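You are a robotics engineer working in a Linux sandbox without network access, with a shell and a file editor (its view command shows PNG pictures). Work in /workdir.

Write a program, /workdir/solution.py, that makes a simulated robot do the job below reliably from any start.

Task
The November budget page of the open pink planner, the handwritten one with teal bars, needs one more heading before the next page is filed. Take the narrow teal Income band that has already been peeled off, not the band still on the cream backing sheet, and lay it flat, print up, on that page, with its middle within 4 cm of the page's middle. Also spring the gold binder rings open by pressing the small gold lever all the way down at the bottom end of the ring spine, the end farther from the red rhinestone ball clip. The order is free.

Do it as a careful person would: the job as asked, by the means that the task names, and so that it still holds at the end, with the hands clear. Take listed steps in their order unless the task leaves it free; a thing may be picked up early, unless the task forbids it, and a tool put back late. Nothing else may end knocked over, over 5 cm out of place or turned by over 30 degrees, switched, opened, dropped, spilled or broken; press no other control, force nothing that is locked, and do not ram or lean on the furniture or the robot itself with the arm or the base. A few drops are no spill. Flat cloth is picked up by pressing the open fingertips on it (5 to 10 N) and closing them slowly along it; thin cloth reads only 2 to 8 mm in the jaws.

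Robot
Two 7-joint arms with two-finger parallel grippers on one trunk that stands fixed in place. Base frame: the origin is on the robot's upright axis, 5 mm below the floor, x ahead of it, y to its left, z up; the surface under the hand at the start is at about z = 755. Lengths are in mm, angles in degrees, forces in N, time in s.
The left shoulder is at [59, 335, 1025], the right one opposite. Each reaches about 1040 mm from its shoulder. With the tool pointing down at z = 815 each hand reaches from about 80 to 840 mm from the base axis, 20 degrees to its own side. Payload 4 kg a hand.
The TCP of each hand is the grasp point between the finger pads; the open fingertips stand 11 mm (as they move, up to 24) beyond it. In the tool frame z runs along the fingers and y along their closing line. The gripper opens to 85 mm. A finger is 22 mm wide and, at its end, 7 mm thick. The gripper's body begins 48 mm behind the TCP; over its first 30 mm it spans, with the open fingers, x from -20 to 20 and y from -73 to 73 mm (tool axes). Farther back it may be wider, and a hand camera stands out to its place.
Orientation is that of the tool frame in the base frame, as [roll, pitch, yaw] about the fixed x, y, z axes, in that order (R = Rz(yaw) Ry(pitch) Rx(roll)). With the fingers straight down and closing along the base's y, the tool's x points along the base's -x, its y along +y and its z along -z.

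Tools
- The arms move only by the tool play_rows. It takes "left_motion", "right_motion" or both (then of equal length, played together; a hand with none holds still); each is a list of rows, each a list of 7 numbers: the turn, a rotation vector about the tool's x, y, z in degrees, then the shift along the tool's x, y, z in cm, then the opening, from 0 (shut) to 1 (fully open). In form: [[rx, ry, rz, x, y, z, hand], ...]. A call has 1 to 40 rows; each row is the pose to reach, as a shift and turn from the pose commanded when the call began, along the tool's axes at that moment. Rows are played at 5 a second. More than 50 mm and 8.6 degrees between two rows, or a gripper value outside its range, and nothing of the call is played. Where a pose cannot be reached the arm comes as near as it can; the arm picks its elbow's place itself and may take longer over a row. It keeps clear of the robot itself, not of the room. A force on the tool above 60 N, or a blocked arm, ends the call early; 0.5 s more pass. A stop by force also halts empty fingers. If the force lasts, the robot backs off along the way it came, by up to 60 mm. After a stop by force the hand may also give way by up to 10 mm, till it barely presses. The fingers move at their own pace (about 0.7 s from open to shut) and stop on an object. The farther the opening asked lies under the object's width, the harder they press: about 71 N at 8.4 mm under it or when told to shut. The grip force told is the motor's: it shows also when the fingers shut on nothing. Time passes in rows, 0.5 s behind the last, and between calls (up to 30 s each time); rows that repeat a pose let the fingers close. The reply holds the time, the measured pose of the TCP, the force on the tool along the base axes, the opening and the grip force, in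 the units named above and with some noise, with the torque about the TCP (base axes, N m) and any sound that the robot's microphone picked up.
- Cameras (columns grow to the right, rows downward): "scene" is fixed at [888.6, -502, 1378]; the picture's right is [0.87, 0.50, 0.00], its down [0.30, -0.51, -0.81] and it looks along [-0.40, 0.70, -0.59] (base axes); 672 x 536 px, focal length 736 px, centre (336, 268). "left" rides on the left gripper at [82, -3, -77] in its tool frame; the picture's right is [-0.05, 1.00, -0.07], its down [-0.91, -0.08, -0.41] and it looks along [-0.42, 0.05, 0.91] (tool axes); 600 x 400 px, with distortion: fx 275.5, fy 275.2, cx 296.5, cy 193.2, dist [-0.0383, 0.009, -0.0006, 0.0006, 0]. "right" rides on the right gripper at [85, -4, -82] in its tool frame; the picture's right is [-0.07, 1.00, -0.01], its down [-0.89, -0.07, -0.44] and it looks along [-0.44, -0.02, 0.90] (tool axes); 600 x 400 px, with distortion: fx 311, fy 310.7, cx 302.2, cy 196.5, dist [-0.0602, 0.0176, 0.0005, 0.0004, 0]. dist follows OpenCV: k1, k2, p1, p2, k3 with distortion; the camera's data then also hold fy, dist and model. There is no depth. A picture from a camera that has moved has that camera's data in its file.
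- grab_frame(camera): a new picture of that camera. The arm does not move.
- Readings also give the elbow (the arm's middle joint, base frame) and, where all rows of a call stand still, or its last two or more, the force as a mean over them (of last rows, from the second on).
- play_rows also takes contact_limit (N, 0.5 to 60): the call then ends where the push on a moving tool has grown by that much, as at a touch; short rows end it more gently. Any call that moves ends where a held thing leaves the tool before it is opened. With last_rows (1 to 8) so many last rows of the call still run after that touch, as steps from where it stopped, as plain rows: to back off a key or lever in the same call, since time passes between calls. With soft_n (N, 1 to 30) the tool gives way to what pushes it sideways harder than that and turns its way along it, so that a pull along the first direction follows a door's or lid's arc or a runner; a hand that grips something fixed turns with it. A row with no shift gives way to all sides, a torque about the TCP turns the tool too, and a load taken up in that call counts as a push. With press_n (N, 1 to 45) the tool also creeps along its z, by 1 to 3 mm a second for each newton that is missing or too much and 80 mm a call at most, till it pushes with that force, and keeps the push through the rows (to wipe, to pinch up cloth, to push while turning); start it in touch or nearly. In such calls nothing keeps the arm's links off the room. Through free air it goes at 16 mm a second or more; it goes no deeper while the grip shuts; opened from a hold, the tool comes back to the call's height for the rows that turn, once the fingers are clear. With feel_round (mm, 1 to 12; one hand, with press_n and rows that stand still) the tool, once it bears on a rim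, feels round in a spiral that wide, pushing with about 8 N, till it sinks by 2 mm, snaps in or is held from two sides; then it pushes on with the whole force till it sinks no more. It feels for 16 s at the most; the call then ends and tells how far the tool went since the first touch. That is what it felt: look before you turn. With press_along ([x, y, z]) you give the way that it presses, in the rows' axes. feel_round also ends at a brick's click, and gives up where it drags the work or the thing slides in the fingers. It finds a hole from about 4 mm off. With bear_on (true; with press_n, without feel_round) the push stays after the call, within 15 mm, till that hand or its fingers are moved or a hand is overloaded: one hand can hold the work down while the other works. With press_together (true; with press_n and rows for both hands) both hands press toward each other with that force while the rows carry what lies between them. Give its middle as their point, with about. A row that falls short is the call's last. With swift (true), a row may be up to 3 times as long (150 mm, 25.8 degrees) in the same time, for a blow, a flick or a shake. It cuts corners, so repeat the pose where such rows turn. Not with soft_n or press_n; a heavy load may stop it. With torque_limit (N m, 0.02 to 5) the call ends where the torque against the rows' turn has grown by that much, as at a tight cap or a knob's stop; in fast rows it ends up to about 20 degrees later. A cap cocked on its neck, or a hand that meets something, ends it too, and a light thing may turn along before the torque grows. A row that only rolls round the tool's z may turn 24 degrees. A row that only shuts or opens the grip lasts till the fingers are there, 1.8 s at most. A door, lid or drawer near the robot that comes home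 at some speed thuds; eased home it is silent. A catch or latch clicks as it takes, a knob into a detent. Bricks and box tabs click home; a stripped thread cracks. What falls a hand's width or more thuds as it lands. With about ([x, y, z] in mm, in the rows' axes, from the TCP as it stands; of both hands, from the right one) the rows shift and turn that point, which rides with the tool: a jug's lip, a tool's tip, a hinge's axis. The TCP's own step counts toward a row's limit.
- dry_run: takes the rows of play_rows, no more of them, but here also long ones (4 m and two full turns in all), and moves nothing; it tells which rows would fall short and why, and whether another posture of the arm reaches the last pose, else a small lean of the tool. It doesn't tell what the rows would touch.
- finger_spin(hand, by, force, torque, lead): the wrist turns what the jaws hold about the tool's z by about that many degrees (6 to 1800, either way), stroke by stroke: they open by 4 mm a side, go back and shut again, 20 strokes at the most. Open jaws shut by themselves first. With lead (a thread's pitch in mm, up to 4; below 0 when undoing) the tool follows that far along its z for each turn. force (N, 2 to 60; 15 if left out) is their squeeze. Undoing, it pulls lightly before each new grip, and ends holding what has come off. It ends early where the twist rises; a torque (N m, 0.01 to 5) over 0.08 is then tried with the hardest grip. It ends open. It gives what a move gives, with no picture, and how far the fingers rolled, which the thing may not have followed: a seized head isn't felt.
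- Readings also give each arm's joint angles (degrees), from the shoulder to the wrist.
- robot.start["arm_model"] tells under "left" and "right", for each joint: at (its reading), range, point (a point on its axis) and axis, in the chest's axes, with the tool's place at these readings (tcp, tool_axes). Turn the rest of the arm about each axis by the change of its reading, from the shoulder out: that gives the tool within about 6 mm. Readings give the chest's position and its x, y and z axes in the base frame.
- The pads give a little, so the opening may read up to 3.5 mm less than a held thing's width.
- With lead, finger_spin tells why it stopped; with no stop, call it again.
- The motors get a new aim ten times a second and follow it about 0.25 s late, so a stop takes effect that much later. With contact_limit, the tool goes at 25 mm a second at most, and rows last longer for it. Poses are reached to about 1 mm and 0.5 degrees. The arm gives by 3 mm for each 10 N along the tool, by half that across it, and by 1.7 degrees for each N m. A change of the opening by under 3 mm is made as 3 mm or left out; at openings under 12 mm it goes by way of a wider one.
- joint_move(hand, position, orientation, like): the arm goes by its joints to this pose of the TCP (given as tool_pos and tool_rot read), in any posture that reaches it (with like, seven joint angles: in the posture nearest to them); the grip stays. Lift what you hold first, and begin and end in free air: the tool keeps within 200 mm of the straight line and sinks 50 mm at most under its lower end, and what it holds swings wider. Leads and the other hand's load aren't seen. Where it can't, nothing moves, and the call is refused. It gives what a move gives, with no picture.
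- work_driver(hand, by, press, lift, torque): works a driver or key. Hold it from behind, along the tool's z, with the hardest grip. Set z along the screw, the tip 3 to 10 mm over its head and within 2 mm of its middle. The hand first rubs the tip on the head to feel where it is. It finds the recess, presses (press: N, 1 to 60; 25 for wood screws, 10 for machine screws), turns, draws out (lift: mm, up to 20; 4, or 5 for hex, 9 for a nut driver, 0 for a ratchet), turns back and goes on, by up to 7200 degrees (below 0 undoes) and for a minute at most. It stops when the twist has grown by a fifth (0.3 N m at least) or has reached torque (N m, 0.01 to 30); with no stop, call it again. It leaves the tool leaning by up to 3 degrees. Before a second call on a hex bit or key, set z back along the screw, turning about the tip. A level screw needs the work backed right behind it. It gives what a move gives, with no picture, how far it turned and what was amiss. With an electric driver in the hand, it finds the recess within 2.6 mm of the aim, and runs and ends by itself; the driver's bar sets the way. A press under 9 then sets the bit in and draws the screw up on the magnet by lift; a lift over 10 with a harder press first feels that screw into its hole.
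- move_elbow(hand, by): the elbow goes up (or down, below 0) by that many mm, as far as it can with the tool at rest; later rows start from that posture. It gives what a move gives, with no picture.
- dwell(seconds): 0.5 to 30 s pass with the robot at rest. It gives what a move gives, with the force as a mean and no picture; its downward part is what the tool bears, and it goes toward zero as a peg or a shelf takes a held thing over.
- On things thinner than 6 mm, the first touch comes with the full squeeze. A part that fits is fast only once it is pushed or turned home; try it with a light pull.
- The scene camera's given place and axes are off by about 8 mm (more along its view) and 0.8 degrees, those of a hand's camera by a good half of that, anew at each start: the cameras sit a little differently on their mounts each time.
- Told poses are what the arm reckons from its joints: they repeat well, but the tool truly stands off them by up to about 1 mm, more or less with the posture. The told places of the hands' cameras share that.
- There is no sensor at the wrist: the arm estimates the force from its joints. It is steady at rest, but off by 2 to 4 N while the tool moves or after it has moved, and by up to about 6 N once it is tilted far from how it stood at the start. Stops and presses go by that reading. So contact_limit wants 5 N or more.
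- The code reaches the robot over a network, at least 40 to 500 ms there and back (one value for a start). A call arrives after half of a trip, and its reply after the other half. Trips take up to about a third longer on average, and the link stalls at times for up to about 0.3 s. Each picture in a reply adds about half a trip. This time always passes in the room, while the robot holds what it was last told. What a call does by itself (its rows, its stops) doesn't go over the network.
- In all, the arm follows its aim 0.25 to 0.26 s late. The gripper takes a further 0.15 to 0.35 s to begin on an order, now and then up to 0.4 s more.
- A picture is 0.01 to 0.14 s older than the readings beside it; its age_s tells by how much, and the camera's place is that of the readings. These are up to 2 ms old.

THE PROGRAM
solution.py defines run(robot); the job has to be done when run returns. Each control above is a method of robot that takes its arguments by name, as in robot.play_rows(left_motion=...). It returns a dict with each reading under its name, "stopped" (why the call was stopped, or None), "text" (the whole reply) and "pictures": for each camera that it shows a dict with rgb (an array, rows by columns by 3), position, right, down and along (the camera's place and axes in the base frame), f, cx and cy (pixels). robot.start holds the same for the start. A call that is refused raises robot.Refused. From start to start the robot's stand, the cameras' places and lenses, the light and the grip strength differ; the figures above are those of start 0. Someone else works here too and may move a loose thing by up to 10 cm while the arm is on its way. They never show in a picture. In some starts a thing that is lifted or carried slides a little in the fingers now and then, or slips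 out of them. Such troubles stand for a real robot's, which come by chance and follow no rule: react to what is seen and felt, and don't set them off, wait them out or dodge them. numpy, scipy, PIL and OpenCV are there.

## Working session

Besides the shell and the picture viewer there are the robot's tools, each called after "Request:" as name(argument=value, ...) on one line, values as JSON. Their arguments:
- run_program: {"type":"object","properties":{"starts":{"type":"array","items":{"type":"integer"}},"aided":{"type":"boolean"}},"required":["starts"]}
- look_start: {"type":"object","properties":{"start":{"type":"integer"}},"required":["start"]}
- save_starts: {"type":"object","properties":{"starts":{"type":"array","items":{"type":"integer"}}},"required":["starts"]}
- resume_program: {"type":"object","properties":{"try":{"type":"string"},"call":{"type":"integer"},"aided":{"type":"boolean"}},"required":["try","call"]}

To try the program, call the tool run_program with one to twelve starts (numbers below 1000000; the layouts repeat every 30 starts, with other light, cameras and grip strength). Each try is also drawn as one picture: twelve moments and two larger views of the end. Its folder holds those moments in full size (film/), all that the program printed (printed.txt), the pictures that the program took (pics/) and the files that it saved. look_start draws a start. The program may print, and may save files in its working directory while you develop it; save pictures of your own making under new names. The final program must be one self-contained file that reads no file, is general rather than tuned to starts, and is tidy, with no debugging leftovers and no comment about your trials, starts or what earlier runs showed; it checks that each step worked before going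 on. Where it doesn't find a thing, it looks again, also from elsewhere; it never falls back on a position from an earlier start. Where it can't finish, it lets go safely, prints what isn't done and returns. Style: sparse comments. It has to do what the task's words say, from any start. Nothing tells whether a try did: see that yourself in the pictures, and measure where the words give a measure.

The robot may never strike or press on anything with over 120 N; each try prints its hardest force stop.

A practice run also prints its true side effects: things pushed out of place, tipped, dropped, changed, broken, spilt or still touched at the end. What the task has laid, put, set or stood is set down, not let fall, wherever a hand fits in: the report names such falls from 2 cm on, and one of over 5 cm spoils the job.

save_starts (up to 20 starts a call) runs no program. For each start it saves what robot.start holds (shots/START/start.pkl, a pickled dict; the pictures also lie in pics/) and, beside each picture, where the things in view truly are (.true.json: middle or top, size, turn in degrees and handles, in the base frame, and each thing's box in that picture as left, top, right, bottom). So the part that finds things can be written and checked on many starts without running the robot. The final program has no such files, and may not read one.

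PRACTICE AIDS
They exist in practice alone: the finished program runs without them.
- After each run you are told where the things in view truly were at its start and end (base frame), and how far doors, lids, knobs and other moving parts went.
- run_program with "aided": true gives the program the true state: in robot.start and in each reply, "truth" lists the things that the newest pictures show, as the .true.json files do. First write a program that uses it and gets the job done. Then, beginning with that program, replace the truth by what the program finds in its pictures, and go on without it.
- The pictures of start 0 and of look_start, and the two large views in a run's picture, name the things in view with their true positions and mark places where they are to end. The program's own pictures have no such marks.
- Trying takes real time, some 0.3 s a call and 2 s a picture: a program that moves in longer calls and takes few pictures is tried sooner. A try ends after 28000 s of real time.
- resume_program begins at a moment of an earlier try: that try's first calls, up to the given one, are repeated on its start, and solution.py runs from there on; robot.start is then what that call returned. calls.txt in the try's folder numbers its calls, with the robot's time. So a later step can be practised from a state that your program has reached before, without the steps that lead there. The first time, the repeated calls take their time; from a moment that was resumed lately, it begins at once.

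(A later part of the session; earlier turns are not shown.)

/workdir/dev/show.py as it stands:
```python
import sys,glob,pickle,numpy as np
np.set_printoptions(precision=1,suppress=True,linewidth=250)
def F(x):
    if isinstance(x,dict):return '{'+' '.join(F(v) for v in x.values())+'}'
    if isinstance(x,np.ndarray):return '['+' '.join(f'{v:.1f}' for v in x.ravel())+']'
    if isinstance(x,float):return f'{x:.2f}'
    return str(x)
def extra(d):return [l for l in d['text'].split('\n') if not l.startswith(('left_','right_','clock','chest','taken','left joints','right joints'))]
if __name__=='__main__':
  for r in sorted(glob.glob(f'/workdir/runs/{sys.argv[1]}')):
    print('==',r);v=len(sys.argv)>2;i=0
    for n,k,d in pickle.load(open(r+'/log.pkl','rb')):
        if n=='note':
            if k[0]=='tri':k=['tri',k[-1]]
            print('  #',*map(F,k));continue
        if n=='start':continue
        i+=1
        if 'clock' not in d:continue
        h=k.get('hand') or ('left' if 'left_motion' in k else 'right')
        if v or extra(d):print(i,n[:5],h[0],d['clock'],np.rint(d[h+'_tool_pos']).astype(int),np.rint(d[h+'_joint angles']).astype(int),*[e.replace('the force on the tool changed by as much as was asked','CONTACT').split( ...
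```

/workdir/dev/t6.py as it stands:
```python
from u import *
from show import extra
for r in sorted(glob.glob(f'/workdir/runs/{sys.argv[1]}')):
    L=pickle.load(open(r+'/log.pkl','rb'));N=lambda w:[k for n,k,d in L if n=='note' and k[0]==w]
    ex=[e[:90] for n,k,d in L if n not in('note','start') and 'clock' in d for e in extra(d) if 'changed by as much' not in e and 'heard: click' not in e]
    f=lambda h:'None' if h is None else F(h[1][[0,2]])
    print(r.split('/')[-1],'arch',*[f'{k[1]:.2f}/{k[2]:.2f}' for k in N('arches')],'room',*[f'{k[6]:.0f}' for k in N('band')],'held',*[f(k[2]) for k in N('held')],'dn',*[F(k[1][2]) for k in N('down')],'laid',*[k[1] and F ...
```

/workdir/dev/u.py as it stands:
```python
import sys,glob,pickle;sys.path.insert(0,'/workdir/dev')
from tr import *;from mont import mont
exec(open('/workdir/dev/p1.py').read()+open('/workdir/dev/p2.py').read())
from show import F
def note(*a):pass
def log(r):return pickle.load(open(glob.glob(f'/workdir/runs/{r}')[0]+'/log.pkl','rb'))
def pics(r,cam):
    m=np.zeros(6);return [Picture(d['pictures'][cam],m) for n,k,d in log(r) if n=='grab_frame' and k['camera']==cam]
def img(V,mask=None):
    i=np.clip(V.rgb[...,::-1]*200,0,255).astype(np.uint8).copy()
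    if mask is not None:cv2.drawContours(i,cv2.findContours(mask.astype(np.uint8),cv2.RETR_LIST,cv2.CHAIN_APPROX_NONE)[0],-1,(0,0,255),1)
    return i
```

Request:
run_program(starts=[3022,6024,9025,12026,15027,18028,21029,300002,450020,600023], aided=true)

```text
start 3022: the program ran to its end; ended at 100 s after 57 calls; force stops 0; side effects: none; picture: runs/011_start3022/film.png
truly, at the start (base frame, mm): header band sticker middle [475.0, 4.0, 854.0], turned -92.0 degrees; november page face top [773.0, 14.0, 767.0], turned -61.0 degrees; near ring lever middle [718.0, -111.0, 763.0], turned to 0.0 degrees (shut 0.0, open 27.0); header band sticker middle [559.0, -169.0, 752.0], turned -88.0 degrees; header backing sheet middle [569.0, -169.0, 752.0], turned -88.0 degrees; washi tape roll middle [587.0, -403.0, 761.0], turned -79.0 degrees; mug middle [474.0, -24.0, 803.0], turned -92.0 degrees; point key middle [576.0, 257.0, 766.0], slid to -0.0 (shut 0.0, open 2.0); equals key middle [579.0, 234.0, 766.0], slid to -0.0 (shut 0.0, open 2.0); washi tape roll middle [629.0, -373.0, 761.0], turned -129.0 degrees; double zero key middle [572.0, 281.0, 766.0], slid to -0.0 (shut 0.0, open 2.0); zero key middle [568.0, 304.0, 766.0], slid to -0.0 (shut 0.0, open 2.0); three key middle [597.0, 261.0, 766.0], slid to -0.0 (shut 0.0, open 2.0); plus key middle [601.0, 238.0, 766.0], slid to -0.0 (shut 0.0, open 2.0); two key middle [593.0, 284.0, 766.0], slid to -0.0 (shut 0.0, open 2.0); one key middle [589.0, 307.0, 766.0], slid to -0.0 (shut 0.0, open 2.0)
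truly, at the end (base frame, mm): header band sticker middle [775.0, 16.0, 767.0], turned -64.0 degrees; november page face top [773.0, 14.0, 767.0], turned -61.0 degrees; near ring lever middle [717.0, -111.0, 758.0], turned to 27.0 degrees (shut 0.0, open 27.0); zero key middle [568.0, 304.0, 766.0], slid to -0.0 (shut 0.0, open 2.0); double zero key middle [572.0, 281.0, 766.0], slid to -0.0 (shut 0.0, open 2.0); two key middle [593.0, 284.0, 766.0], slid to -0.0 (shut 0.0, open 2.0); point key middle [576.0, 257.0, 766.0], slid to -0.0 (shut 0.0, open 2.0); three key middle [597.0, 261.0, 766.0], slid to -0.0 (shut 0.0, open 2.0); equals key middle [579.0, 234.0, 766.0], slid to -0.0 (shut 0.0, open 2.0); washi tape roll middle [587.0, -403.0, 761.0], turned -79.0 degrees; six key middle [618.0, 264.0, 766.0], slid to -0.0 (shut 0.0, open 2.0); plus key middle [601.0, 238.0, 766.0], slid to -0.0 (shut 0.0, open 2.0); washi tape roll middle [629.0, -373.0, 761.0], turned -129.0 degrees; minus key middle [622.0, 241.0, 766.0], slid to -0.0 (shut 0.0, open 2.0); calculator middle [635.0, 279.0, 758.0], turned -81.0 degrees; patterned tray middle [625.0, -411.0, 758.0], turned -98.0 degrees
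truly, parts that move: near ring lever turns from 0 (shut) to 27 (open) degrees: 0 at the start, 0 to 27 on the way, 27 at the end; point key slides from 0 (shut) to 2 (open) mm: -0 at the start, -0 to -0 on the way, -0 at the end; equals key slides from 0 (shut) to 2 (open) mm: -0 at the start, -0 to -0 on the way, -0 at the end; double zero key slides from 0 (shut) to 2 (open) mm: -0 at the start, -0 to -0 on the way, -0 at the end; zero key slides from 0 (shut) to 2 (open) mm: -0 at the start, -0 to -0 on the way, -0 at the end; three key slides from 0 (shut) to 2 (open) mm: -0 at the start, -0 to -0 on the way, -0 at the end; plus key slides from 0 (shut) to 2 (open) mm: -0 at the start, -0 to -0 on the way, -0 at the end; two key slides from 0 (shut) to 2 (open) mm: -0 at the start, -0 to -0 on the way, -0 at the end
Done: opening the rings
Done: laying the band on the page
Done: clearing the hands

start 6024: the program ran to its end; ended at 94 s after 57 calls; force stops 0; side effects: none; picture: runs/011_start6024/film.png
truly, at the start (base frame, mm): header band sticker middle [494.0, 89.0, 845.0], turned -91.0 degrees; november page face top [792.0, 107.0, 771.0], turned -60.0 degrees; near ring lever middle [740.0, -20.0, 767.0], turned to 0.0 degrees (shut 0.0, open 27.0); mug middle [493.0, 62.0, 800.0], turned -91.0 degrees; header band sticker middle [582.0, -81.0, 756.0], turned -87.0 degrees; header backing sheet middle [592.0, -82.0, 756.0], turned -87.0 degrees; equals key middle [576.0, 379.0, 771.0], slid to -0.0 (shut 0.0, open 2.0); plus key middle [597.0, 381.0, 771.0], slid to -0.0 (shut 0.0, open 2.0); point key middle [574.0, 402.0, 771.0], slid to -0.0 (shut 0.0, open 2.0); washi tape roll middle [619.0, -364.0, 765.0],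 turned -65.0 degrees; washi tape roll middle [653.0, -324.0, 765.0], turned -115.0 degrees; minus key middle [619.0, 383.0, 771.0], slid to -0.0 (shut 0.0, open 2.0); three key middle [595.0, 404.0, 771.0], slid to -0.0 (shut 0.0, open 2.0); double zero key middle [572.0, 426.0, 771.0], slid to -0.0 (shut 0.0, open 2.0); six key middle [617.0, 406.0, 771.0], slid to -0.0 (shut 0.0, open 2.0); times key middle [640.0, 384.0, 771.0], slid to -0.0 (shut 0.0, open 2.0)
truly, at the end (base frame, mm): header band sticker middle [794.0, 106.0, 771.0], turned -62.0 degrees; november page face top [792.0, 107.0, 771.0], turned -60.0 degrees; near ring lever middle [739.0, -20.0, 763.0], turned to 27.0 degrees (shut 0.0, open 27.0); equals key middle [576.0, 379.0, 771.0], slid to -0.0 (shut 0.0, open 2.0); point key middle [574.0, 402.0, 771.0], slid to -0.0 (shut 0.0, open 2.0); plus key middle [597.0, 381.0, 771.0], slid to -0.0 (shut 0.0, open 2.0); three key middle [595.0, 404.0, 771.0], slid to -0.0 (shut 0.0, open 2.0); double zero key middle [572.0, 426.0, 771.0], slid to -0.0 (shut 0.0, open 2.0); minus key middle [619.0, 383.0, 771.0], slid to -0.0 (shut 0.0, open 2.0); washi tape roll middle [619.0, -364.0, 765.0], turned -65.0 degrees; two key middle [593.0, 428.0, 771.0], slid to -0.0 (shut 0.0, open 2.0); six key middle [617.0, 406.0, 771.0], slid to -0.0 (shut 0.0, open 2.0); zero key middle [570.0, 449.0, 771.0], slid to -0.0 (shut 0.0, open 2.0); times key middle [640.0, 384.0, 771.0], slid to -0.0 (shut 0.0, open 2.0); five key middle [615.0, 429.0, 771.0], slid to -0.0 (shut 0.0, open 2.0); one key middle [591.0, 451.0, 771.0], slid to -0.0 (shut 0.0, open 2.0)
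truly, parts that move: near ring lever turns from 0 (shut) to 27 (open) degrees: 0 at the start, 0 to 27 on the way, 27 at the end; equals key slides from 0 (shut) to 2 (open) mm: -0 at the start, -0 to -0 on the way, -0 at the end; plus key slides from 0 (shut) to 2 (open) mm: -0 at the start, -0 to -0 on the way, -0 at the end; point key slides from 0 (shut) to 2 (open) mm: -0 at the start, -0 to -0 on the way, -0 at the end; minus key slides from 0 (shut) to 2 (open) mm: -0 at the start, -0 to -0 on the way, -0 at the end; three key slides from 0 (shut) to 2 (open) mm: -0 at the start, -0 to -0 on the way, -0 at the end; double zero key slides from 0 (shut) to 2 (open) mm: -0 at the start, -0 to -0 on the way, -0 at the end; six key slides from 0 (shut) to 2 (open) mm: -0 at the start, -0 to -0 on the way, -0 at the end
Done: opening the rings
Done: laying the band on the page
Done: clearing the hands

start 9025: the program ran to its end; ended at 101 s after 57 calls; force stops 0; side effects: none; picture: runs/011_start9025/film.png
truly, at the start (base frame, mm): header band sticker middle [455.0, 33.0, 835.0], turned -95.0 degrees; november page face top [753.0, 28.0, 757.0], turned -64.0 degrees; near ring lever middle [692.0, -95.0, 752.0], turned to 0.0 degrees (shut 0.0, open 27.0); header band sticker middle [530.0, -144.0, 742.0], turned -91.0 degrees; header backing sheet middle [540.0, -145.0, 741.0], turned -91.0 degrees; zero key middle [553.0, 269.0, 756.0], slid to -0.0 (shut 0.0, open 2.0); double zero key middle [565.0, 249.0, 756.0], slid to -0.0 (shut 0.0, open 2.0); point key middle [577.0, 229.0, 756.0], slid to -0.0 (shut 0.0, open 2.0); one key middle [572.0, 280.0, 756.0], slid to -0.0 (shut 0.0, open 2.0); equals key middle [589.0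, 209.0, 756.0], slid to -0.0 (shut 0.0, open 2.0); two key middle [584.0, 260.0, 756.0], slid to -0.0 (shut 0.0, open 2.0); washi tape roll middle [582.0, -336.0, 751.0], turned 110.0 degrees; three key middle [596.0, 240.0, 756.0], slid to -0.0 (shut 0.0, open 2.0); plus key middle [608.0, 220.0, 756.0], slid to -0.0 (shut 0.0, open 2.0); washi tape roll middle [526.0, -369.0, 750.0], turned -40.0 degrees; four key middle [591.0, 291.0, 756.0], slid to -0.0 (shut 0.0, open 2.0)
truly, at the end (base frame, mm): header band sticker middle [755.0, 28.0, 757.0], turned -67.0 degrees; november page face top [753.0, 28.0, 757.0], turned -64.0 degrees; near ring lever middle [691.0, -95.0, 748.0], turned to 27.0 degrees (shut 0.0, open 27.0); washi tape roll middle [526.0, -369.0, 750.0], turned -40.0 degrees; zero key middle [553.0, 269.0, 756.0], slid to -0.0 (shut 0.0, open 2.0); one key middle [572.0, 280.0, 756.0], slid to -0.0 (shut 0.0, open 2.0); four key middle [591.0, 291.0, 756.0], slid to -0.0 (shut 0.0, open 2.0); washi tape roll middle [582.0, -336.0, 751.0], turned 110.0 degrees; seven key middle [609.0, 302.0, 756.0], slid to -0.0 (shut 0.0, open 2.0); double zero key middle [565.0, 249.0, 756.0], slid to -0.0 (shut 0.0, open 2.0); patterned tray middle [568.0, -375.0, 748.0], turned -9.0 degrees; two key middle [584.0, 260.0, 756.0], slid to -0.0 (shut 0.0, open 2.0); five key middle [602.0, 271.0, 756.0], slid to -0.0 (shut 0.0, open 2.0); clear key middle [628.0, 313.0, 756.0], slid to -0.0 (shut 0.0, open 2.0); washi tape roll middle [559.0, -416.0, 751.0], turned 10.0 degrees; eight key middle [621.0, 282.0, 756.0], slid to -0.0 (shut 0.0, open 2.0)
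truly, parts that move: near ring lever turns from 0 (shut) to 27 (open) degrees: 0 at the start, 0 to 27 on the way, 27 at the end; zero key slides from 0 (shut) to 2 (open) mm: -0 at the start, -0 to -0 on the way, -0 at the end; double zero key slides from 0 (shut) to 2 (open) mm: -0 at the start, -0 to -0 on the way, -0 at the end; point key slides from 0 (shut) to 2 (open) mm: -0 at the start, -0 to -0 on the way, -0 at the end; one key slides from 0 (shut) to 2 (open) mm: -0 at the start, -0 to -0 on the way, -0 at the end; equals key slides from 0 (shut) to 2 (open) mm: -0 at the start, -0 to -0 on the way, -0 at the end; two key slides from 0 (shut) to 2 (open) mm: -0 at the start, -0 to -0 on the way, -0 at the end; three key slides from 0 (shut) to 2 (open) mm: -0 at the start, -0 to -0 on the way, -0 at the end
Done: opening the rings
Done: laying the band on the page
Done: clearing the hands

start 12026: the program ran to its end; ended at 106 s after 57 calls; force stops 0; side effects: none; picture: runs/011_start12026/film.png
truly, at the start (base frame, mm): header band sticker middle [504.0, 43.0, 846.0], turned -97.0 degrees; november page face top [797.0, 26.0, 759.0], turned -65.0 degrees; near ring lever middle [733.0, -96.0, 755.0], turned to 0.0 degrees (shut 0.0, open 27.0); mug middle [495.0, 9.0, 795.0], turned -96.0 degrees; equals key middle [584.0, 300.0, 758.0], slid to -0.0 (shut 0.0, open 2.0); plus key middle [604.0, 292.0, 758.0], slid to -0.0 (shut 0.0, open 2.0); minus key middle [624.0, 284.0, 758.0], slid to -0.0 (shut 0.0, open 2.0); point key middle [593.0, 322.0, 758.0], slid to -0.0 (shut 0.0, open 2.0); times key middle [644.0, 276.0, 758.0], slid to -0.0 (shut 0.0, open 2.0); three key middle [613.0, 314.0, 758.0], slid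 to -0.0 (shut 0.0, open 2.0); six key middle [633.0, 306.0, 758.0], slid to -0.0 (shut 0.0, open 2.0); divide key middle [664.0, 269.0, 758.0], slid to -0.0 (shut 0.0, open 2.0); double zero key middle [601.0, 344.0, 758.0], slid to -0.0 (shut 0.0, open 2.0); nine key middle [653.0, 298.0, 758.0], slid to -0.0 (shut 0.0, open 2.0); two key middle [621.0, 336.0, 758.0], slid to -0.0 (shut 0.0, open 2.0); five key middle [641.0, 328.0, 758.0], slid to -0.0 (shut 0.0, open 2.0)
truly, at the end (base frame, mm): header band sticker middle [799.0, 25.0, 759.0], turned -68.0 degrees; november page face top [797.0, 26.0, 759.0], turned -65.0 degrees; near ring lever middle [732.0, -96.0, 750.0], turned to 27.0 degrees (shut 0.0, open 27.0); equals key middle [584.0, 300.0, 758.0], slid to -0.0 (shut 0.0, open 2.0); point key middle [593.0, 322.0, 758.0], slid to -0.0 (shut 0.0, open 2.0); double zero key middle [601.0, 344.0, 758.0], slid to -0.0 (shut 0.0, open 2.0); plus key middle [604.0, 292.0, 758.0], slid to -0.0 (shut 0.0, open 2.0); washi tape roll middle [580.0, -368.0, 752.0], turned -69.0 degrees; three key middle [613.0, 314.0, 758.0], slid to -0.0 (shut 0.0, open 2.0); zero key middle [610.0, 366.0, 758.0], slid to -0.0 (shut 0.0, open 2.0); two key middle [621.0, 336.0, 758.0], slid to -0.0 (shut 0.0, open 2.0); minus key middle [624.0, 284.0, 758.0], slid to -0.0 (shut 0.0, open 2.0); one key middle [630.0, 358.0, 758.0], slid to -0.0 (shut 0.0, open 2.0); six key middle [633.0, 306.0, 758.0], slid to -0.0 (shut 0.0, open 2.0); washi tape roll middle [620.0, -327.0, 752.0], turned -119.0 degrees; five key middle [641.0, 328.0, 758.0], slid to -0.0 (shut 0.0, open 2.0)
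truly, parts that move: near ring lever turns from 0 (shut) to 27 (open) degrees: 0 at the start, 0 to 27 on the way, 27 at the end; equals key slides from 0 (shut) to 2 (open) mm: -0 at the start, -0 to -0 on the way, -0 at the end; plus key slides from 0 (shut) to 2 (open) mm: -0 at the start, -0 to -0 on the way, -0 at the end; minus key slides from 0 (shut) to 2 (open) mm: -0 at the start, -0 to -0 on the way, -0 at the end; point key slides from 0 (shut) to 2 (open) mm: -0 at the start, -0 to -0 on the way, -0 at the end; times key slides from 0 (shut) to 2 (open) mm: -0 at the start, -0 to -0 on the way, -0 at the end; three key slides from 0 (shut) to 2 (open) mm: -0 at the start, -0 to -0 on the way, -0 at the end; six key slides from 0 (shut) to 2 (open) mm: -0 at the start, -0 to -0 on the way, -0 at the end
Done: opening the rings
Done: laying the band on the page
Done: clearing the hands

start 15027: the program ran to its end; ended at 112 s after 57 calls; force stops 0; side effects: none; picture: runs/011_start15027/film.png
truly, at the start (base frame, mm): header band sticker middle [487.0, 31.0, 835.0], turned -90.0 degrees; november page face top [785.0, 53.0, 760.0], turned -59.0 degrees; near ring lever middle [735.0, -75.0, 755.0], turned to 0.0 degrees (shut 0.0, open 27.0); header band sticker middle [578.0, -139.0, 745.0], turned -86.0 degrees; header backing sheet middle [588.0, -139.0, 744.0], turned -86.0 degrees; mug middle [487.0, 3.0, 789.0], turned -90.0 degrees; washi tape roll middle [659.0, -380.0, 753.0], turned -114.0 degrees; washi tape roll middle [625.0, -421.0, 753.0], turned -64.0 degrees; patterned tray middle [664.0, -418.0, 750.0], turned -83.0 degrees; leaf sticker strip middle [805.0, -102.0, 761.0], turned -49.0 degrees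; equals key middle [544.0, 317.0, 759.0], slid to -0.0 (shut 0.0, open 2.0); leaf strip first bend middle [822.0, -121.0, 763.0], turned to 14.9 degrees (shut -100.0, open 150.0); plus key middle [566.0, 317.0, 759.0], slid to -0.0 (shut 0.0, open 2.0); washi tape roll middle [703.0, -421.0, 754.0], turned 36.0 degrees; point key middle [545.0, 340.0, 759.0], slid to -0.0 (shut 0.0, open 2.0); leaf strip second bend middle [834.0, -134.0, 765.0], turned to -15.3 degrees (shut -100.0, open 150.0)
truly, at the end (base frame, mm): header band sticker middle [787.0, 51.0, 760.0], turned -61.0 degrees; november page face top [785.0, 53.0, 760.0], turned -59.0 degrees; near ring lever middle [734.0, -75.0, 751.0], turned to 27.0 degrees (shut 0.0, open 27.0); equals key middle [544.0, 317.0, 759.0], slid to -0.0 (shut 0.0, open 2.0); plus key middle [566.0, 317.0, 759.0], slid to -0.0 (shut 0.0, open 2.0); calculator middle [607.0, 351.0, 751.0], turned -91.0 degrees; washi tape roll middle [625.0, -421.0, 753.0], turned -64.0 degrees; washi tape roll middle [659.0, -380.0, 753.0], turned -114.0 degrees; patterned tray middle [664.0, -418.0, 750.0], turned -83.0 degrees; washi tape roll middle [664.0, -457.0, 754.0], turned -14.0 degrees; washi tape roll middle [703.0, -421.0, 754.0], turned 36.0 degrees; header band sticker middle [578.0, -139.0, 745.0], turned -86.0 degrees; header backing sheet middle [588.0, -139.0, 744.0], turned -86.0 degrees; mug middle [487.0, 3.0, 790.0], turned -90.0 degrees; oak leaf sticker middle [745.0, 142.0, 748.0], turned -59.0 degrees; bill stub middle [660.0, -609.0, 745.0], turned -44.0 degrees
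truly, parts that move: near ring lever turns from 0 (shut) to 27 (open) degrees: 0 at the start, 0 to 27 on the way, 27 at the end; equals key slides from 0 (shut) to 2 (open) mm: -0 at the start, -0 to -0 on the way, -0 at the end; leaf strip first bend turns from -100 (shut) to 150 (open) degrees: 14.9 at the start, 14.9 to 15 on the way, 15 at the end; plus key slides from 0 (shut) to 2 (open) mm: -0 at the start, -0 to -0 on the way, -0 at the end; point key slides from 0 (shut) to 2 (open) mm: -0 at the start, -0 to -0 on the way, -0 at the end; leaf strip second bend turns from -100 (shut) to 150 (open) degrees: -15.3 at the start, -15.5 to -15.3 on the way, -15.5 at the end; november budget page edge turns from -50 (shut) to 50 (open) degrees: 0 at the start, 0 to 0.1 on the way, 0 at the end; october budget page edge turns from -50 (shut) to 50 (open) degrees: -0.1 at the start, -0.1 to -0 on the way, -0.1 at the end
Done: opening the rings
Done: laying the band on the page
Done: clearing the hands

start 18028: the program ran to its end; ended at 93 s after 57 calls; force stops 0; side effects: none; picture: runs/011_start18028/film.png
truly, at the start (base frame, mm): header band sticker middle [430.0, 75.0, 837.0], turned -77.0 degrees; november page face top [737.0, 138.0, 756.0], turned -55.0 degrees; near ring lever middle [695.0, 8.0, 752.0], turned to 0.0 degrees (shut 0.0, open 27.0); header band sticker middle [556.0, -70.0, 741.0], turned -73.0 degrees; header backing sheet middle [566.0, -68.0, 741.0], turned -73.0 degrees; washi tape roll middle [612.0, -288.0, 750.0], turned -90.0 degrees; mug middle [443.0, 71.0, 789.0], turned -86.0 degrees; washi tape roll middle [597.0, -342.0, 749.0], turned -40.0 degrees; patterned tray middle [634.0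, -323.0, 747.0], turned -59.0 degrees; washi tape roll middle [673.0, -309.0, 750.0], turned 60.0 degrees; equals key middle [511.0, 413.0, 755.0], slid to -0.0 (shut 0.0, open 2.0); plus key middle [533.0, 410.0, 755.0], slid to -0.0 (shut 0.0, open 2.0); minus key middle [554.0, 408.0, 755.0], slid to -0.0 (shut 0.0, open 2.0); washi tape roll middle [650.0, -361.0, 750.0], turned 10.0 degrees; times key middle [575.0, 405.0, 755.0], slid to -0.0 (shut 0.0, open 2.0); divide key middle [597.0, 402.0, 755.0], slid to -0.0 (shut 0.0, open 2.0)
truly, at the end (base frame, mm): header band sticker middle [741.0, 137.0, 756.0], turned -58.0 degrees; november page face top [737.0, 138.0, 756.0], turned -55.0 degrees; near ring lever middle [694.0, 8.0, 747.0], turned to 27.0 degrees (shut 0.0, open 27.0); washi tape roll middle [597.0, -342.0, 749.0], turned -40.0 degrees; washi tape roll middle [612.0, -288.0, 750.0], turned -90.0 degrees; patterned tray middle [634.0, -323.0, 747.0], turned -59.0 degrees; calculator middle [577.0, 440.0, 747.0], turned -97.0 degrees; washi tape roll middle [650.0, -361.0, 750.0], turned 10.0 degrees; washi tape roll middle [673.0, -309.0, 750.0], turned 60.0 degrees; oak leaf sticker middle [692.0, 226.0, 744.0], turned -55.0 degrees; bill stub middle [555.0, -530.0, 741.0], turned -103.0 degrees; mug middle [443.0, 71.0, 789.0], turned -86.0 degrees; november budget page edge middle [717.0, 160.0, 755.0], turned to 0.0 degrees (shut -50.0, open 50.0); october budget page edge middle [717.0, 160.0, 755.0], turned to -0.1 degrees (shut -50.0, open 50.0); bill stub middle [682.0, -528.0, 741.0], turned -95.0 degrees; planner front cover middle [720.0, 167.0, 742.0], turned to -0.0 degrees (shut 90.0, open 0.0)
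truly, parts that move: near ring lever turns from 0 (shut) to 27 (open) degrees: 0 at the start, 0 to 27 on the way, 27 at the end; equals key slides from 0 (shut) to 2 (open) mm: -0 at the start, -0 to -0 on the way, -0 at the end; plus key slides from 0 (shut) to 2 (open) mm: -0 at the start, -0 to -0 on the way, -0 at the end; minus key slides from 0 (shut) to 2 (open) mm: -0 at the start, -0 to -0 on the way, -0 at the end; times key slides from 0 (shut) to 2 (open) mm: -0 at the start, -0 to -0 on the way, -0 at the end; divide key slides from 0 (shut) to 2 (open) mm: -0 at the start, -0 to -0 on the way, -0 at the end; november budget page edge turns from -50 (shut) to 50 (open) degrees: 0 at the start, -0.8 to 0 on the way, 0 at the end; october budget page edge turns from -50 (shut) to 50 (open) degrees: -0.1 at the start, -0.9 to -0.1 on the way, -0.1 at the end
Done: opening the rings
Done: laying the band on the page
Done: clearing the hands

start 21029: the program ran to its end; ended at 110 s after 57 calls; force stops 0; side effects: none; picture: runs/011_start21029/film.png
truly, at the start (base frame, mm): header band sticker middle [499.0, 57.0, 851.0], turned -96.0 degrees; november page face top [791.0, 61.0, 766.0], turned -63.0 degrees; near ring lever middle [731.0, -63.0, 762.0], turned to 0.0 degrees (shut 0.0, open 27.0); equals key middle [590.0, 295.0, 766.0], slid to -0.0 (shut 0.0, open 2.0); plus key middle [611.0, 292.0, 766.0], slid to -0.0 (shut 0.0, open 2.0); mug middle [490.0, 35.0, 801.0], turned -94.0 degrees; point key middle [593.0, 319.0, 766.0], slid to -0.0 (shut 0.0, open 2.0); three key middle [615.0, 315.0, 766.0], slid to -0.0 (shut 0.0, open 2.0); minus key middle [632.0, 289.0, 766.0], slid to -0.0 (shut 0.0, open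 2.0); double zero key middle [597.0, 342.0, 766.0], slid to -0.0 (shut 0.0, open 2.0); six key middle [636.0, 312.0, 766.0], slid to -0.0 (shut 0.0, open 2.0); two key middle [618.0, 339.0, 766.0], slid to -0.0 (shut 0.0, open 2.0); times key middle [654.0, 286.0, 766.0], slid to -0.0 (shut 0.0, open 2.0); zero key middle [600.0, 365.0, 766.0], slid to -0.0 (shut 0.0, open 2.0); five key middle [639.0, 336.0, 766.0], slid to -0.0 (shut 0.0, open 2.0); nine key middle [657.0, 309.0, 766.0], slid to -0.0 (shut 0.0, open 2.0)
truly, at the end (base frame, mm): header band sticker middle [791.0, 65.0, 767.0], turned -65.0 degrees; november page face top [791.0, 61.0, 766.0], turned -63.0 degrees; near ring lever middle [730.0, -63.0, 758.0], turned to 27.0 degrees (shut 0.0, open 27.0); point key middle [593.0, 319.0, 766.0], slid to -0.0 (shut 0.0, open 2.0); equals key middle [590.0, 295.0, 766.0], slid to -0.0 (shut 0.0, open 2.0); double zero key middle [597.0, 342.0, 766.0], slid to -0.0 (shut 0.0, open 2.0); zero key middle [600.0, 365.0, 766.0], slid to -0.0 (shut 0.0, open 2.0); three key middle [615.0, 315.0, 766.0], slid to -0.0 (shut 0.0, open 2.0); washi tape roll middle [593.0, -322.0, 760.0], turned -71.0 degrees; plus key middle [611.0, 292.0, 766.0], slid to -0.0 (shut 0.0, open 2.0); two key middle [618.0, 339.0, 766.0], slid to -0.0 (shut 0.0, open 2.0); one key middle [622.0, 362.0, 766.0], slid to -0.0 (shut 0.0, open 2.0); six key middle [636.0, 312.0, 766.0], slid to -0.0 (shut 0.0, open 2.0); minus key middle [632.0, 289.0, 766.0], slid to -0.0 (shut 0.0, open 2.0); five key middle [639.0, 336.0, 766.0], slid to -0.0 (shut 0.0, open 2.0); four key middle [643.0, 359.0, 766.0], slid to -0.0 (shut 0.0, open 2.0)
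truly, parts that move: near ring lever turns from 0 (shut) to 27 (open) degrees: 0 at the start, 0 to 27 on the way, 27 at the end; equals key slides from 0 (shut) to 2 (open) mm: -0 at the start, -0 to -0 on the way, -0 at the end; plus key slides from 0 (shut) to 2 (open) mm: -0 at the start, -0 to -0 on the way, -0 at the end; point key slides from 0 (shut) to 2 (open) mm: -0 at the start, -0 to -0 on the way, -0 at the end; three key slides from 0 (shut) to 2 (open) mm: -0 at the start, -0 to -0 on the way, -0 at the end; minus key slides from 0 (shut) to 2 (open) mm: -0 at the start, -0 to -0 on the way, -0 at the end; double zero key slides from 0 (shut) to 2 (open) mm: -0 at the start, -0 to -0 on the way, -0 at the end; six key slides from 0 (shut) to 2 (open) mm: -0 at the start, -0 to -0 on the way, -0 at the end
Done: opening the rings
Done: laying the band on the page
Done: clearing the hands

start 300002: the program ran to its end; ended at 110 s after 57 calls; force stops 0; side effects: none; picture: runs/011_start300002/film.png
truly, at the start (base frame, mm): header band sticker middle [388.0, 19.0, 854.0], turned -74.0 degrees; november page face top [712.0, 47.0, 767.0], turned -60.0 degrees; near ring lever middle [659.0, -80.0, 762.0], turned to 0.0 degrees (shut 0.0, open 27.0); equals key middle [554.0, 270.0, 766.0], slid to -0.0 (shut 0.0, open 2.0); point key middle [557.0, 294.0, 766.0], slid to -0.0 (shut 0.0, open 2.0); plus key middle [575.0, 268.0, 766.0], slid to -0.0 (shut 0.0, open 2.0); three key middle [578.0, 291.0, 766.0], slid to -0.0 (shut 0.0, open 2.0); double zero key middle [560.0, 317.0, 766.0], slid to -0.0 (shut 0.0, open 2.0); minus key middle [596.0, 265.0, 766.0], slid to -0.0 (shut 0.0, open 2.0); two key middle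 [581.0, 314.0, 766.0], slid to -0.0 (shut 0.0, open 2.0); six key middle [599.0, 288.0, 766.0], slid to -0.0 (shut 0.0, open 2.0); washi tape roll middle [554.0, -340.0, 760.0], turned -62.0 degrees; zero key middle [562.0, 340.0, 766.0], slid to -0.0 (shut 0.0, open 2.0); header band sticker middle [521.0, -120.0, 752.0], turned -70.0 degrees; times key middle [618.0, 262.0, 766.0], slid to -0.0 (shut 0.0, open 2.0); header backing sheet middle [531.0, -117.0, 751.0], turned -70.0 degrees
truly, at the end (base frame, mm): header band sticker middle [716.0, 47.0, 767.0], turned -60.0 degrees; november page face top [712.0, 47.0, 767.0], turned -60.0 degrees; near ring lever middle [658.0, -80.0, 758.0], turned to 27.0 degrees (shut 0.0, open 27.0); double zero key middle [560.0, 317.0, 766.0], slid to -0.0 (shut 0.0, open 2.0); zero key middle [562.0, 340.0, 766.0], slid to -0.0 (shut 0.0, open 2.0); point key middle [557.0, 294.0, 766.0], slid to -0.0 (shut 0.0, open 2.0); two key middle [581.0, 314.0, 766.0], slid to -0.0 (shut 0.0, open 2.0); washi tape roll middle [554.0, -340.0, 760.0], turned -62.0 degrees; one key middle [584.0, 338.0, 766.0], slid to -0.0 (shut 0.0, open 2.0); equals key middle [554.0, 270.0, 766.0], slid to -0.0 (shut 0.0, open 2.0); three key middle [578.0, 291.0, 766.0], slid to -0.0 (shut 0.0, open 2.0); plus key middle [575.0, 268.0, 766.0], slid to -0.0 (shut 0.0, open 2.0); five key middle [602.0, 312.0, 766.0], slid to -0.0 (shut 0.0, open 2.0); four key middle [605.0, 335.0, 766.0], slid to -0.0 (shut 0.0, open 2.0); six key middle [599.0, 288.0, 766.0], slid to -0.0 (shut 0.0, open 2.0); washi tape roll middle [567.0, -396.0, 760.0], turned -12.0 degrees
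truly, parts that move: near ring lever turns from 0 (shut) to 27 (open) degrees: 0 at the start, 0 to 27 on the way, 27 at the end; equals key slides from 0 (shut) to 2 (open) mm: -0 at the start, -0 to -0 on the way, -0 at the end; point key slides from 0 (shut) to 2 (open) mm: -0 at the start, -0 to -0 on the way, -0 at the end; plus key slides from 0 (shut) to 2 (open) mm: -0 at the start, -0 to -0 on the way, -0 at the end; three key slides from 0 (shut) to 2 (open) mm: -0 at the start, -0 to -0 on the way, -0 at the end; double zero key slides from 0 (shut) to 2 (open) mm: -0 at the start, -0 to -0 on the way, -0 at the end; minus key slides from 0 (shut) to 2 (open) mm: -0 at the start, -0 to -0 on the way, -0 at the end; two key slides from 0 (shut) to 2 (open) mm: -0 at the start, -0 to -0 on the way, -0 at the end
Done: opening the rings
Done: laying the band on the page
Done: clearing the hands

start 450020: the program ran to its end; ended at 121 s after 57 calls; force stops 0; side effects: none; picture: runs/011_start450020/film.png
truly, at the start (base frame, mm): header band sticker middle [522.0, 55.0, 839.0], turned -96.0 degrees; november page face top [799.0, 82.0, 762.0], turned -57.0 degrees; near ring lever middle [753.0, -47.0, 757.0], turned to 0.0 degrees (shut 0.0, open 27.0); header band sticker middle [593.0, -123.0, 747.0], turned -92.0 degrees; mug middle [504.0, 22.0, 793.0], turned -88.0 degrees; header backing sheet middle [603.0, -125.0, 746.0], turned -92.0 degrees; minus key middle [571.0, 356.0, 761.0], slid to -0.0 (shut 0.0, open 2.0); plus key middle [551.0, 364.0, 761.0], slid to -0.0 (shut 0.0, open 2.0); times key middle [591.0, 349.0, 761.0], slid to -0.0 (shut 0.0, open 2.0); equals key middle [531.0, 372.0, 761.0],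 slid to -0.0 (shut 0.0, open 2.0); divide key middle [611.0, 341.0, 761.0], slid to -0.0 (shut 0.0, open 2.0); six key middle [579.0, 378.0, 761.0], slid to -0.0 (shut 0.0, open 2.0); three key middle [559.0, 386.0, 761.0], slid to -0.0 (shut 0.0, open 2.0); nine key middle [599.0, 371.0, 761.0], slid to -0.0 (shut 0.0, open 2.0); point key middle [539.0, 394.0, 761.0], slid to -0.0 (shut 0.0, open 2.0); percent key middle [619.0, 363.0, 761.0], slid to -0.0 (shut 0.0, open 2.0)
truly, at the end (base frame, mm): header band sticker middle [801.0, 81.0, 762.0], turned -60.0 degrees; november page face top [799.0, 82.0, 762.0], turned -57.0 degrees; near ring lever middle [752.0, -48.0, 753.0], turned to 27.0 degrees (shut 0.0, open 27.0); equals key middle [531.0, 372.0, 761.0], slid to -0.0 (shut 0.0, open 2.0); plus key middle [551.0, 364.0, 761.0], slid to -0.0 (shut 0.0, open 2.0); minus key middle [571.0, 356.0, 761.0], slid to -0.0 (shut 0.0, open 2.0); point key middle [539.0, 394.0, 761.0], slid to -0.0 (shut 0.0, open 2.0); three key middle [559.0, 386.0, 761.0], slid to -0.0 (shut 0.0, open 2.0); times key middle [591.0, 349.0, 761.0], slid to -0.0 (shut 0.0, open 2.0); six key middle [579.0, 378.0, 761.0], slid to -0.0 (shut 0.0, open 2.0); nine key middle [599.0, 371.0, 761.0], slid to -0.0 (shut 0.0, open 2.0); double zero key middle [547.0, 416.0, 761.0], slid to -0.0 (shut 0.0, open 2.0); two key middle [568.0, 408.0, 761.0], slid to -0.0 (shut 0.0, open 2.0); divide key middle [611.0, 341.0, 761.0], slid to -0.0 (shut 0.0, open 2.0); five key middle [588.0, 400.0, 761.0], slid to -0.0 (shut 0.0, open 2.0); percent key middle [619.0, 363.0, 761.0], slid to -0.0 (shut 0.0, open 2.0)
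truly, parts that move: near ring lever turns from 0 (shut) to 27 (open) degrees: 0 at the start, 0 to 27 on the way, 27 at the end; minus key slides from 0 (shut) to 2 (open) mm: -0 at the start, -0 to -0 on the way, -0 at the end; plus key slides from 0 (shut) to 2 (open) mm: -0 at the start, -0 to -0 on the way, -0 at the end; times key slides from 0 (shut) to 2 (open) mm: -0 at the start, -0 to -0 on the way, -0 at the end; equals key slides from 0 (shut) to 2 (open) mm: -0 at the start, -0 to -0 on the way, -0 at the end; divide key slides from 0 (shut) to 2 (open) mm: -0 at the start, -0 to -0 on the way, -0 at the end; six key slides from 0 (shut) to 2 (open) mm: -0 at the start, -0 to -0 on the way, -0 at the end; three key slides from 0 (shut) to 2 (open) mm: -0 at the start, -0 to -0 on the way, -0 at the end
Done: opening the rings
Done: laying the band on the page
Done: clearing the hands

start 600023: the program ran to its end; ended at 109 s after 57 calls; force stops 0; side effects: none; picture: runs/011_start600023/film.png
truly, at the start (base frame, mm): header band sticker middle [514.0, -19.0, 859.0], turned -108.0 degrees; november page face top [784.0, -46.0, 772.0], turned -66.0 degrees; near ring lever middle [719.0, -166.0, 768.0], turned to 0.0 degrees (shut 0.0, open 27.0); equals key middle [594.0, 178.0, 772.0], slid to -0.0 (shut 0.0, open 2.0); point key middle [594.0, 202.0, 772.0], slid to -0.0 (shut 0.0, open 2.0); double zero key middle [594.0, 225.0, 772.0], slid to -0.0 (shut 0.0, open 2.0); zero key middle [594.0, 249.0, 772.0], slid to -0.0 (shut 0.0, open 2.0); plus key middle [616.0, 178.0, 772.0], slid to -0.0 (shut 0.0, open 2.0); three key middle [616.0, 202.0, 772.0], slid to -0.0 (shut 0.0, open 2.0); two key middle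 [616.0, 225.0, 772.0], slid to -0.0 (shut 0.0, open 2.0); one key middle [616.0, 249.0, 772.0], slid to -0.0 (shut 0.0, open 2.0); minus key middle [637.0, 178.0, 772.0], slid to -0.0 (shut 0.0, open 2.0); six key middle [637.0, 202.0, 772.0], slid to -0.0 (shut 0.0, open 2.0); five key middle [637.0, 225.0, 772.0], slid to -0.0 (shut 0.0, open 2.0); four key middle [637.0, 249.0, 772.0], slid to -0.0 (shut 0.0, open 2.0); times key middle [659.0, 178.0, 772.0], slid to -0.0 (shut 0.0, open 2.0)
truly, at the end (base frame, mm): header band sticker middle [783.0, -46.0, 773.0], turned -67.0 degrees; november page face top [784.0, -46.0, 772.0], turned -66.0 degrees; near ring lever middle [718.0, -167.0, 764.0], turned to 27.0 degrees (shut 0.0, open 27.0); washi tape roll middle [590.0, -395.0, 767.0], turned -82.0 degrees; zero key middle [594.0, 249.0, 772.0], slid to -0.0 (shut 0.0, open 2.0); one key middle [616.0, 249.0, 772.0], slid to -0.0 (shut 0.0, open 2.0); double zero key middle [594.0, 225.0, 772.0], slid to -0.0 (shut 0.0, open 2.0); washi tape roll middle [584.0, -445.0, 766.0], turned -32.0 degrees; two key middle [616.0, 225.0, 772.0], slid to -0.0 (shut 0.0, open 2.0); four key middle [637.0, 249.0, 772.0], slid to -0.0 (shut 0.0, open 2.0); patterned tray middle [614.0, -423.0, 763.0], turned -51.0 degrees; point key middle [594.0, 202.0, 772.0], slid to -0.0 (shut 0.0, open 2.0); header band sticker middle [546.0, -209.0, 758.0], turned -104.0 degrees; header backing sheet middle [556.0, -212.0, 757.0], turned -104.0 degrees; washi tape roll middle [647.0, -406.0, 766.0], turned 68.0 degrees; five key middle [637.0, 225.0, 772.0], slid to -0.0 (shut 0.0, open 2.0)
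truly, parts that move: near ring lever turns from 0 (shut) to 27 (open) degrees: 0 at the start, 0 to 27 on the way, 27 at the end; equals key slides from 0 (shut) to 2 (open) mm: -0 at the start, -0 to -0 on the way, -0 at the end; point key slides from 0 (shut) to 2 (open) mm: -0 at the start, -0 to -0 on the way, -0 at the end; double zero key slides from 0 (shut) to 2 (open) mm: -0 at the start, -0 to -0 on the way, -0 at the end; zero key slides from 0 (shut) to 2 (open) mm: -0 at the start, -0 to -0 on the way, -0 at the end; plus key slides from 0 (shut) to 2 (open) mm: -0 at the start, -0 to -0 on the way, -0 at the end; three key slides from 0 (shut) to 2 (open) mm: -0 at the start, -0 to -0 on the way, -0 at the end; two key slides from 0 (shut) to 2 (open) mm: -0 at the start, -0 to -0 on the way, -0 at the end
Done: opening the rings
Done: laying the band on the page
Done: clearing the hands
```

```bash
cd /workdir/dev; python3 t6.py '011_*'; python3 show.py 011_start18028 v | tail -24
```

```text
011_start12026 arch 0.29/0.01 room 38 held [-107.3 11.5] [-106.4 11.3] dn -0.28 laid 124.00 [] [] 3
011_start15027 arch 0.35/0.01 room 33 held [-107.9 12.4] [-103.2 12.1] dn -1.07 laid 123.50 [] [] 3
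011_start18028 arch 0.33/0.01 room 10 held [-125.6 12.9] [-122.6 10.2] dn -0.82 laid 125.50 [] [] 3
011_start21029 arch 0.33/0.01 room 29 held [-113.3 12.6] [-117.1 12.0] dn -2.16 laid 124.50 [] [] 3
011_start300002 arch 0.25/0.01 room 30 held [-110.9 12.0] [-108.4 11.3] dn -0.74 laid 124.50 [] [] 3
011_start3022 arch 0.33/0.01 room 31 held [-110.7 11.8] [-110.2 11.1] dn -0.99 laid 124.50 [] [] 3
011_start450020 arch 0.29/0.01 room 34 held [-106.1 11.7] [-105.9 12.0] dn -1.57 laid 122.50 [] [] 3
011_start600023 arch 0.38/0.01 room 50 held [-108.1 11.5] [-108.3 11.8] dn -0.56 laid 123.50 [] [] 3
011_start6024 arch 0.26/0.01 room 34 held [-111.8 12.4] [-108.0 10.3] dn -0.98 laid 124.50 [] [] 3
011_start9025 arch 0.34/0.01 room 35 held [-108.4 11.3] [-107.9 9.8] dn -0.90 laid 124.50 [] [] 3
30 play_ r 55.9 [355 122 899] [ 84  64  -9 115 105  97 -87]
32 play_ r 57.6 [356 123 838] [ 85  73  -8 110 105  98 -91]
34 play_ r 60.2 [405 132 838] [ 80  72  -5 108 111  94 -89]
35 play_ r 62.2 [405 133 838] [ 80  72  -5 108 110  94 -88]
36 play_ r 63.5 [404 133 878] [ 80  67  -5 111 111  94 -86]
  # held [0.0 0.0 12.0 -125.9 0.0 12.0] [0.3 0.0 11.8 -125.6 -0.0 12.9]
38 play_ l 65.8 [626 249 973] [ -6  29  10 101 -66  51 111]
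40 play_ r 67.3 [405 133 954] [ 80  56  -6 115 110  92 -80]
41 play_ r 70.5 [606 118 897] [ 63  45  37  90 118 -23 -45]
42 play_ l 71.2 [628 248 972] [ -5  29  10 100 -65  52 111]
  # held [0.3 0.0 11.8 -125.6 -0.0 12.9] [3.3 -0.0 8.9 -122.6 0.0 10.2]
45 play_ r 73.7 [697 181 801] [ 56  65  38  65 116 -28 -53]
46 play_ r 78.6 [698 181 777] [ 56  67  36  65 114 -25 -51] stopped in row 22 (right hand): CONTACT
  # down [0.8 0.5 -0.8]
47 play_ r 79.4 [697 181 779] [ 56  67  37  65 114 -25 -51]
48 play_ r 81.1 [697 181 780] [ 56  67  37  65 114 -25 -51]
49 play_ r 82.9 [677 166 784] [ 56  63  33  72 112 -21 -45]
50 play_ r 84.4 [607 116 897] [ 63  45  38  90 116 -23 -43]
51 play_ l 85.2 [628 249 973] [ -6  30  10 100 -65  52 111]
  # laid {[741.7 134.6 755.3] [-0.5 0.9 0.0] 125.50 6.88 True}
54 play_ l 86.3 [ 628  249 1005] [ -5  27  11  98 -61  55 105]
55 play_ l 88.1 [ 520  330 1025] [ 20   9  24 105  -6  47  66]
56 play_ r 89.4 [ 608  116 1005] [ 70  40  52  82 128 -38 -58]
57 play_ r 92.8 [ 521 -331 1024] [ 60  23  84 106 144 -56 -84]
```

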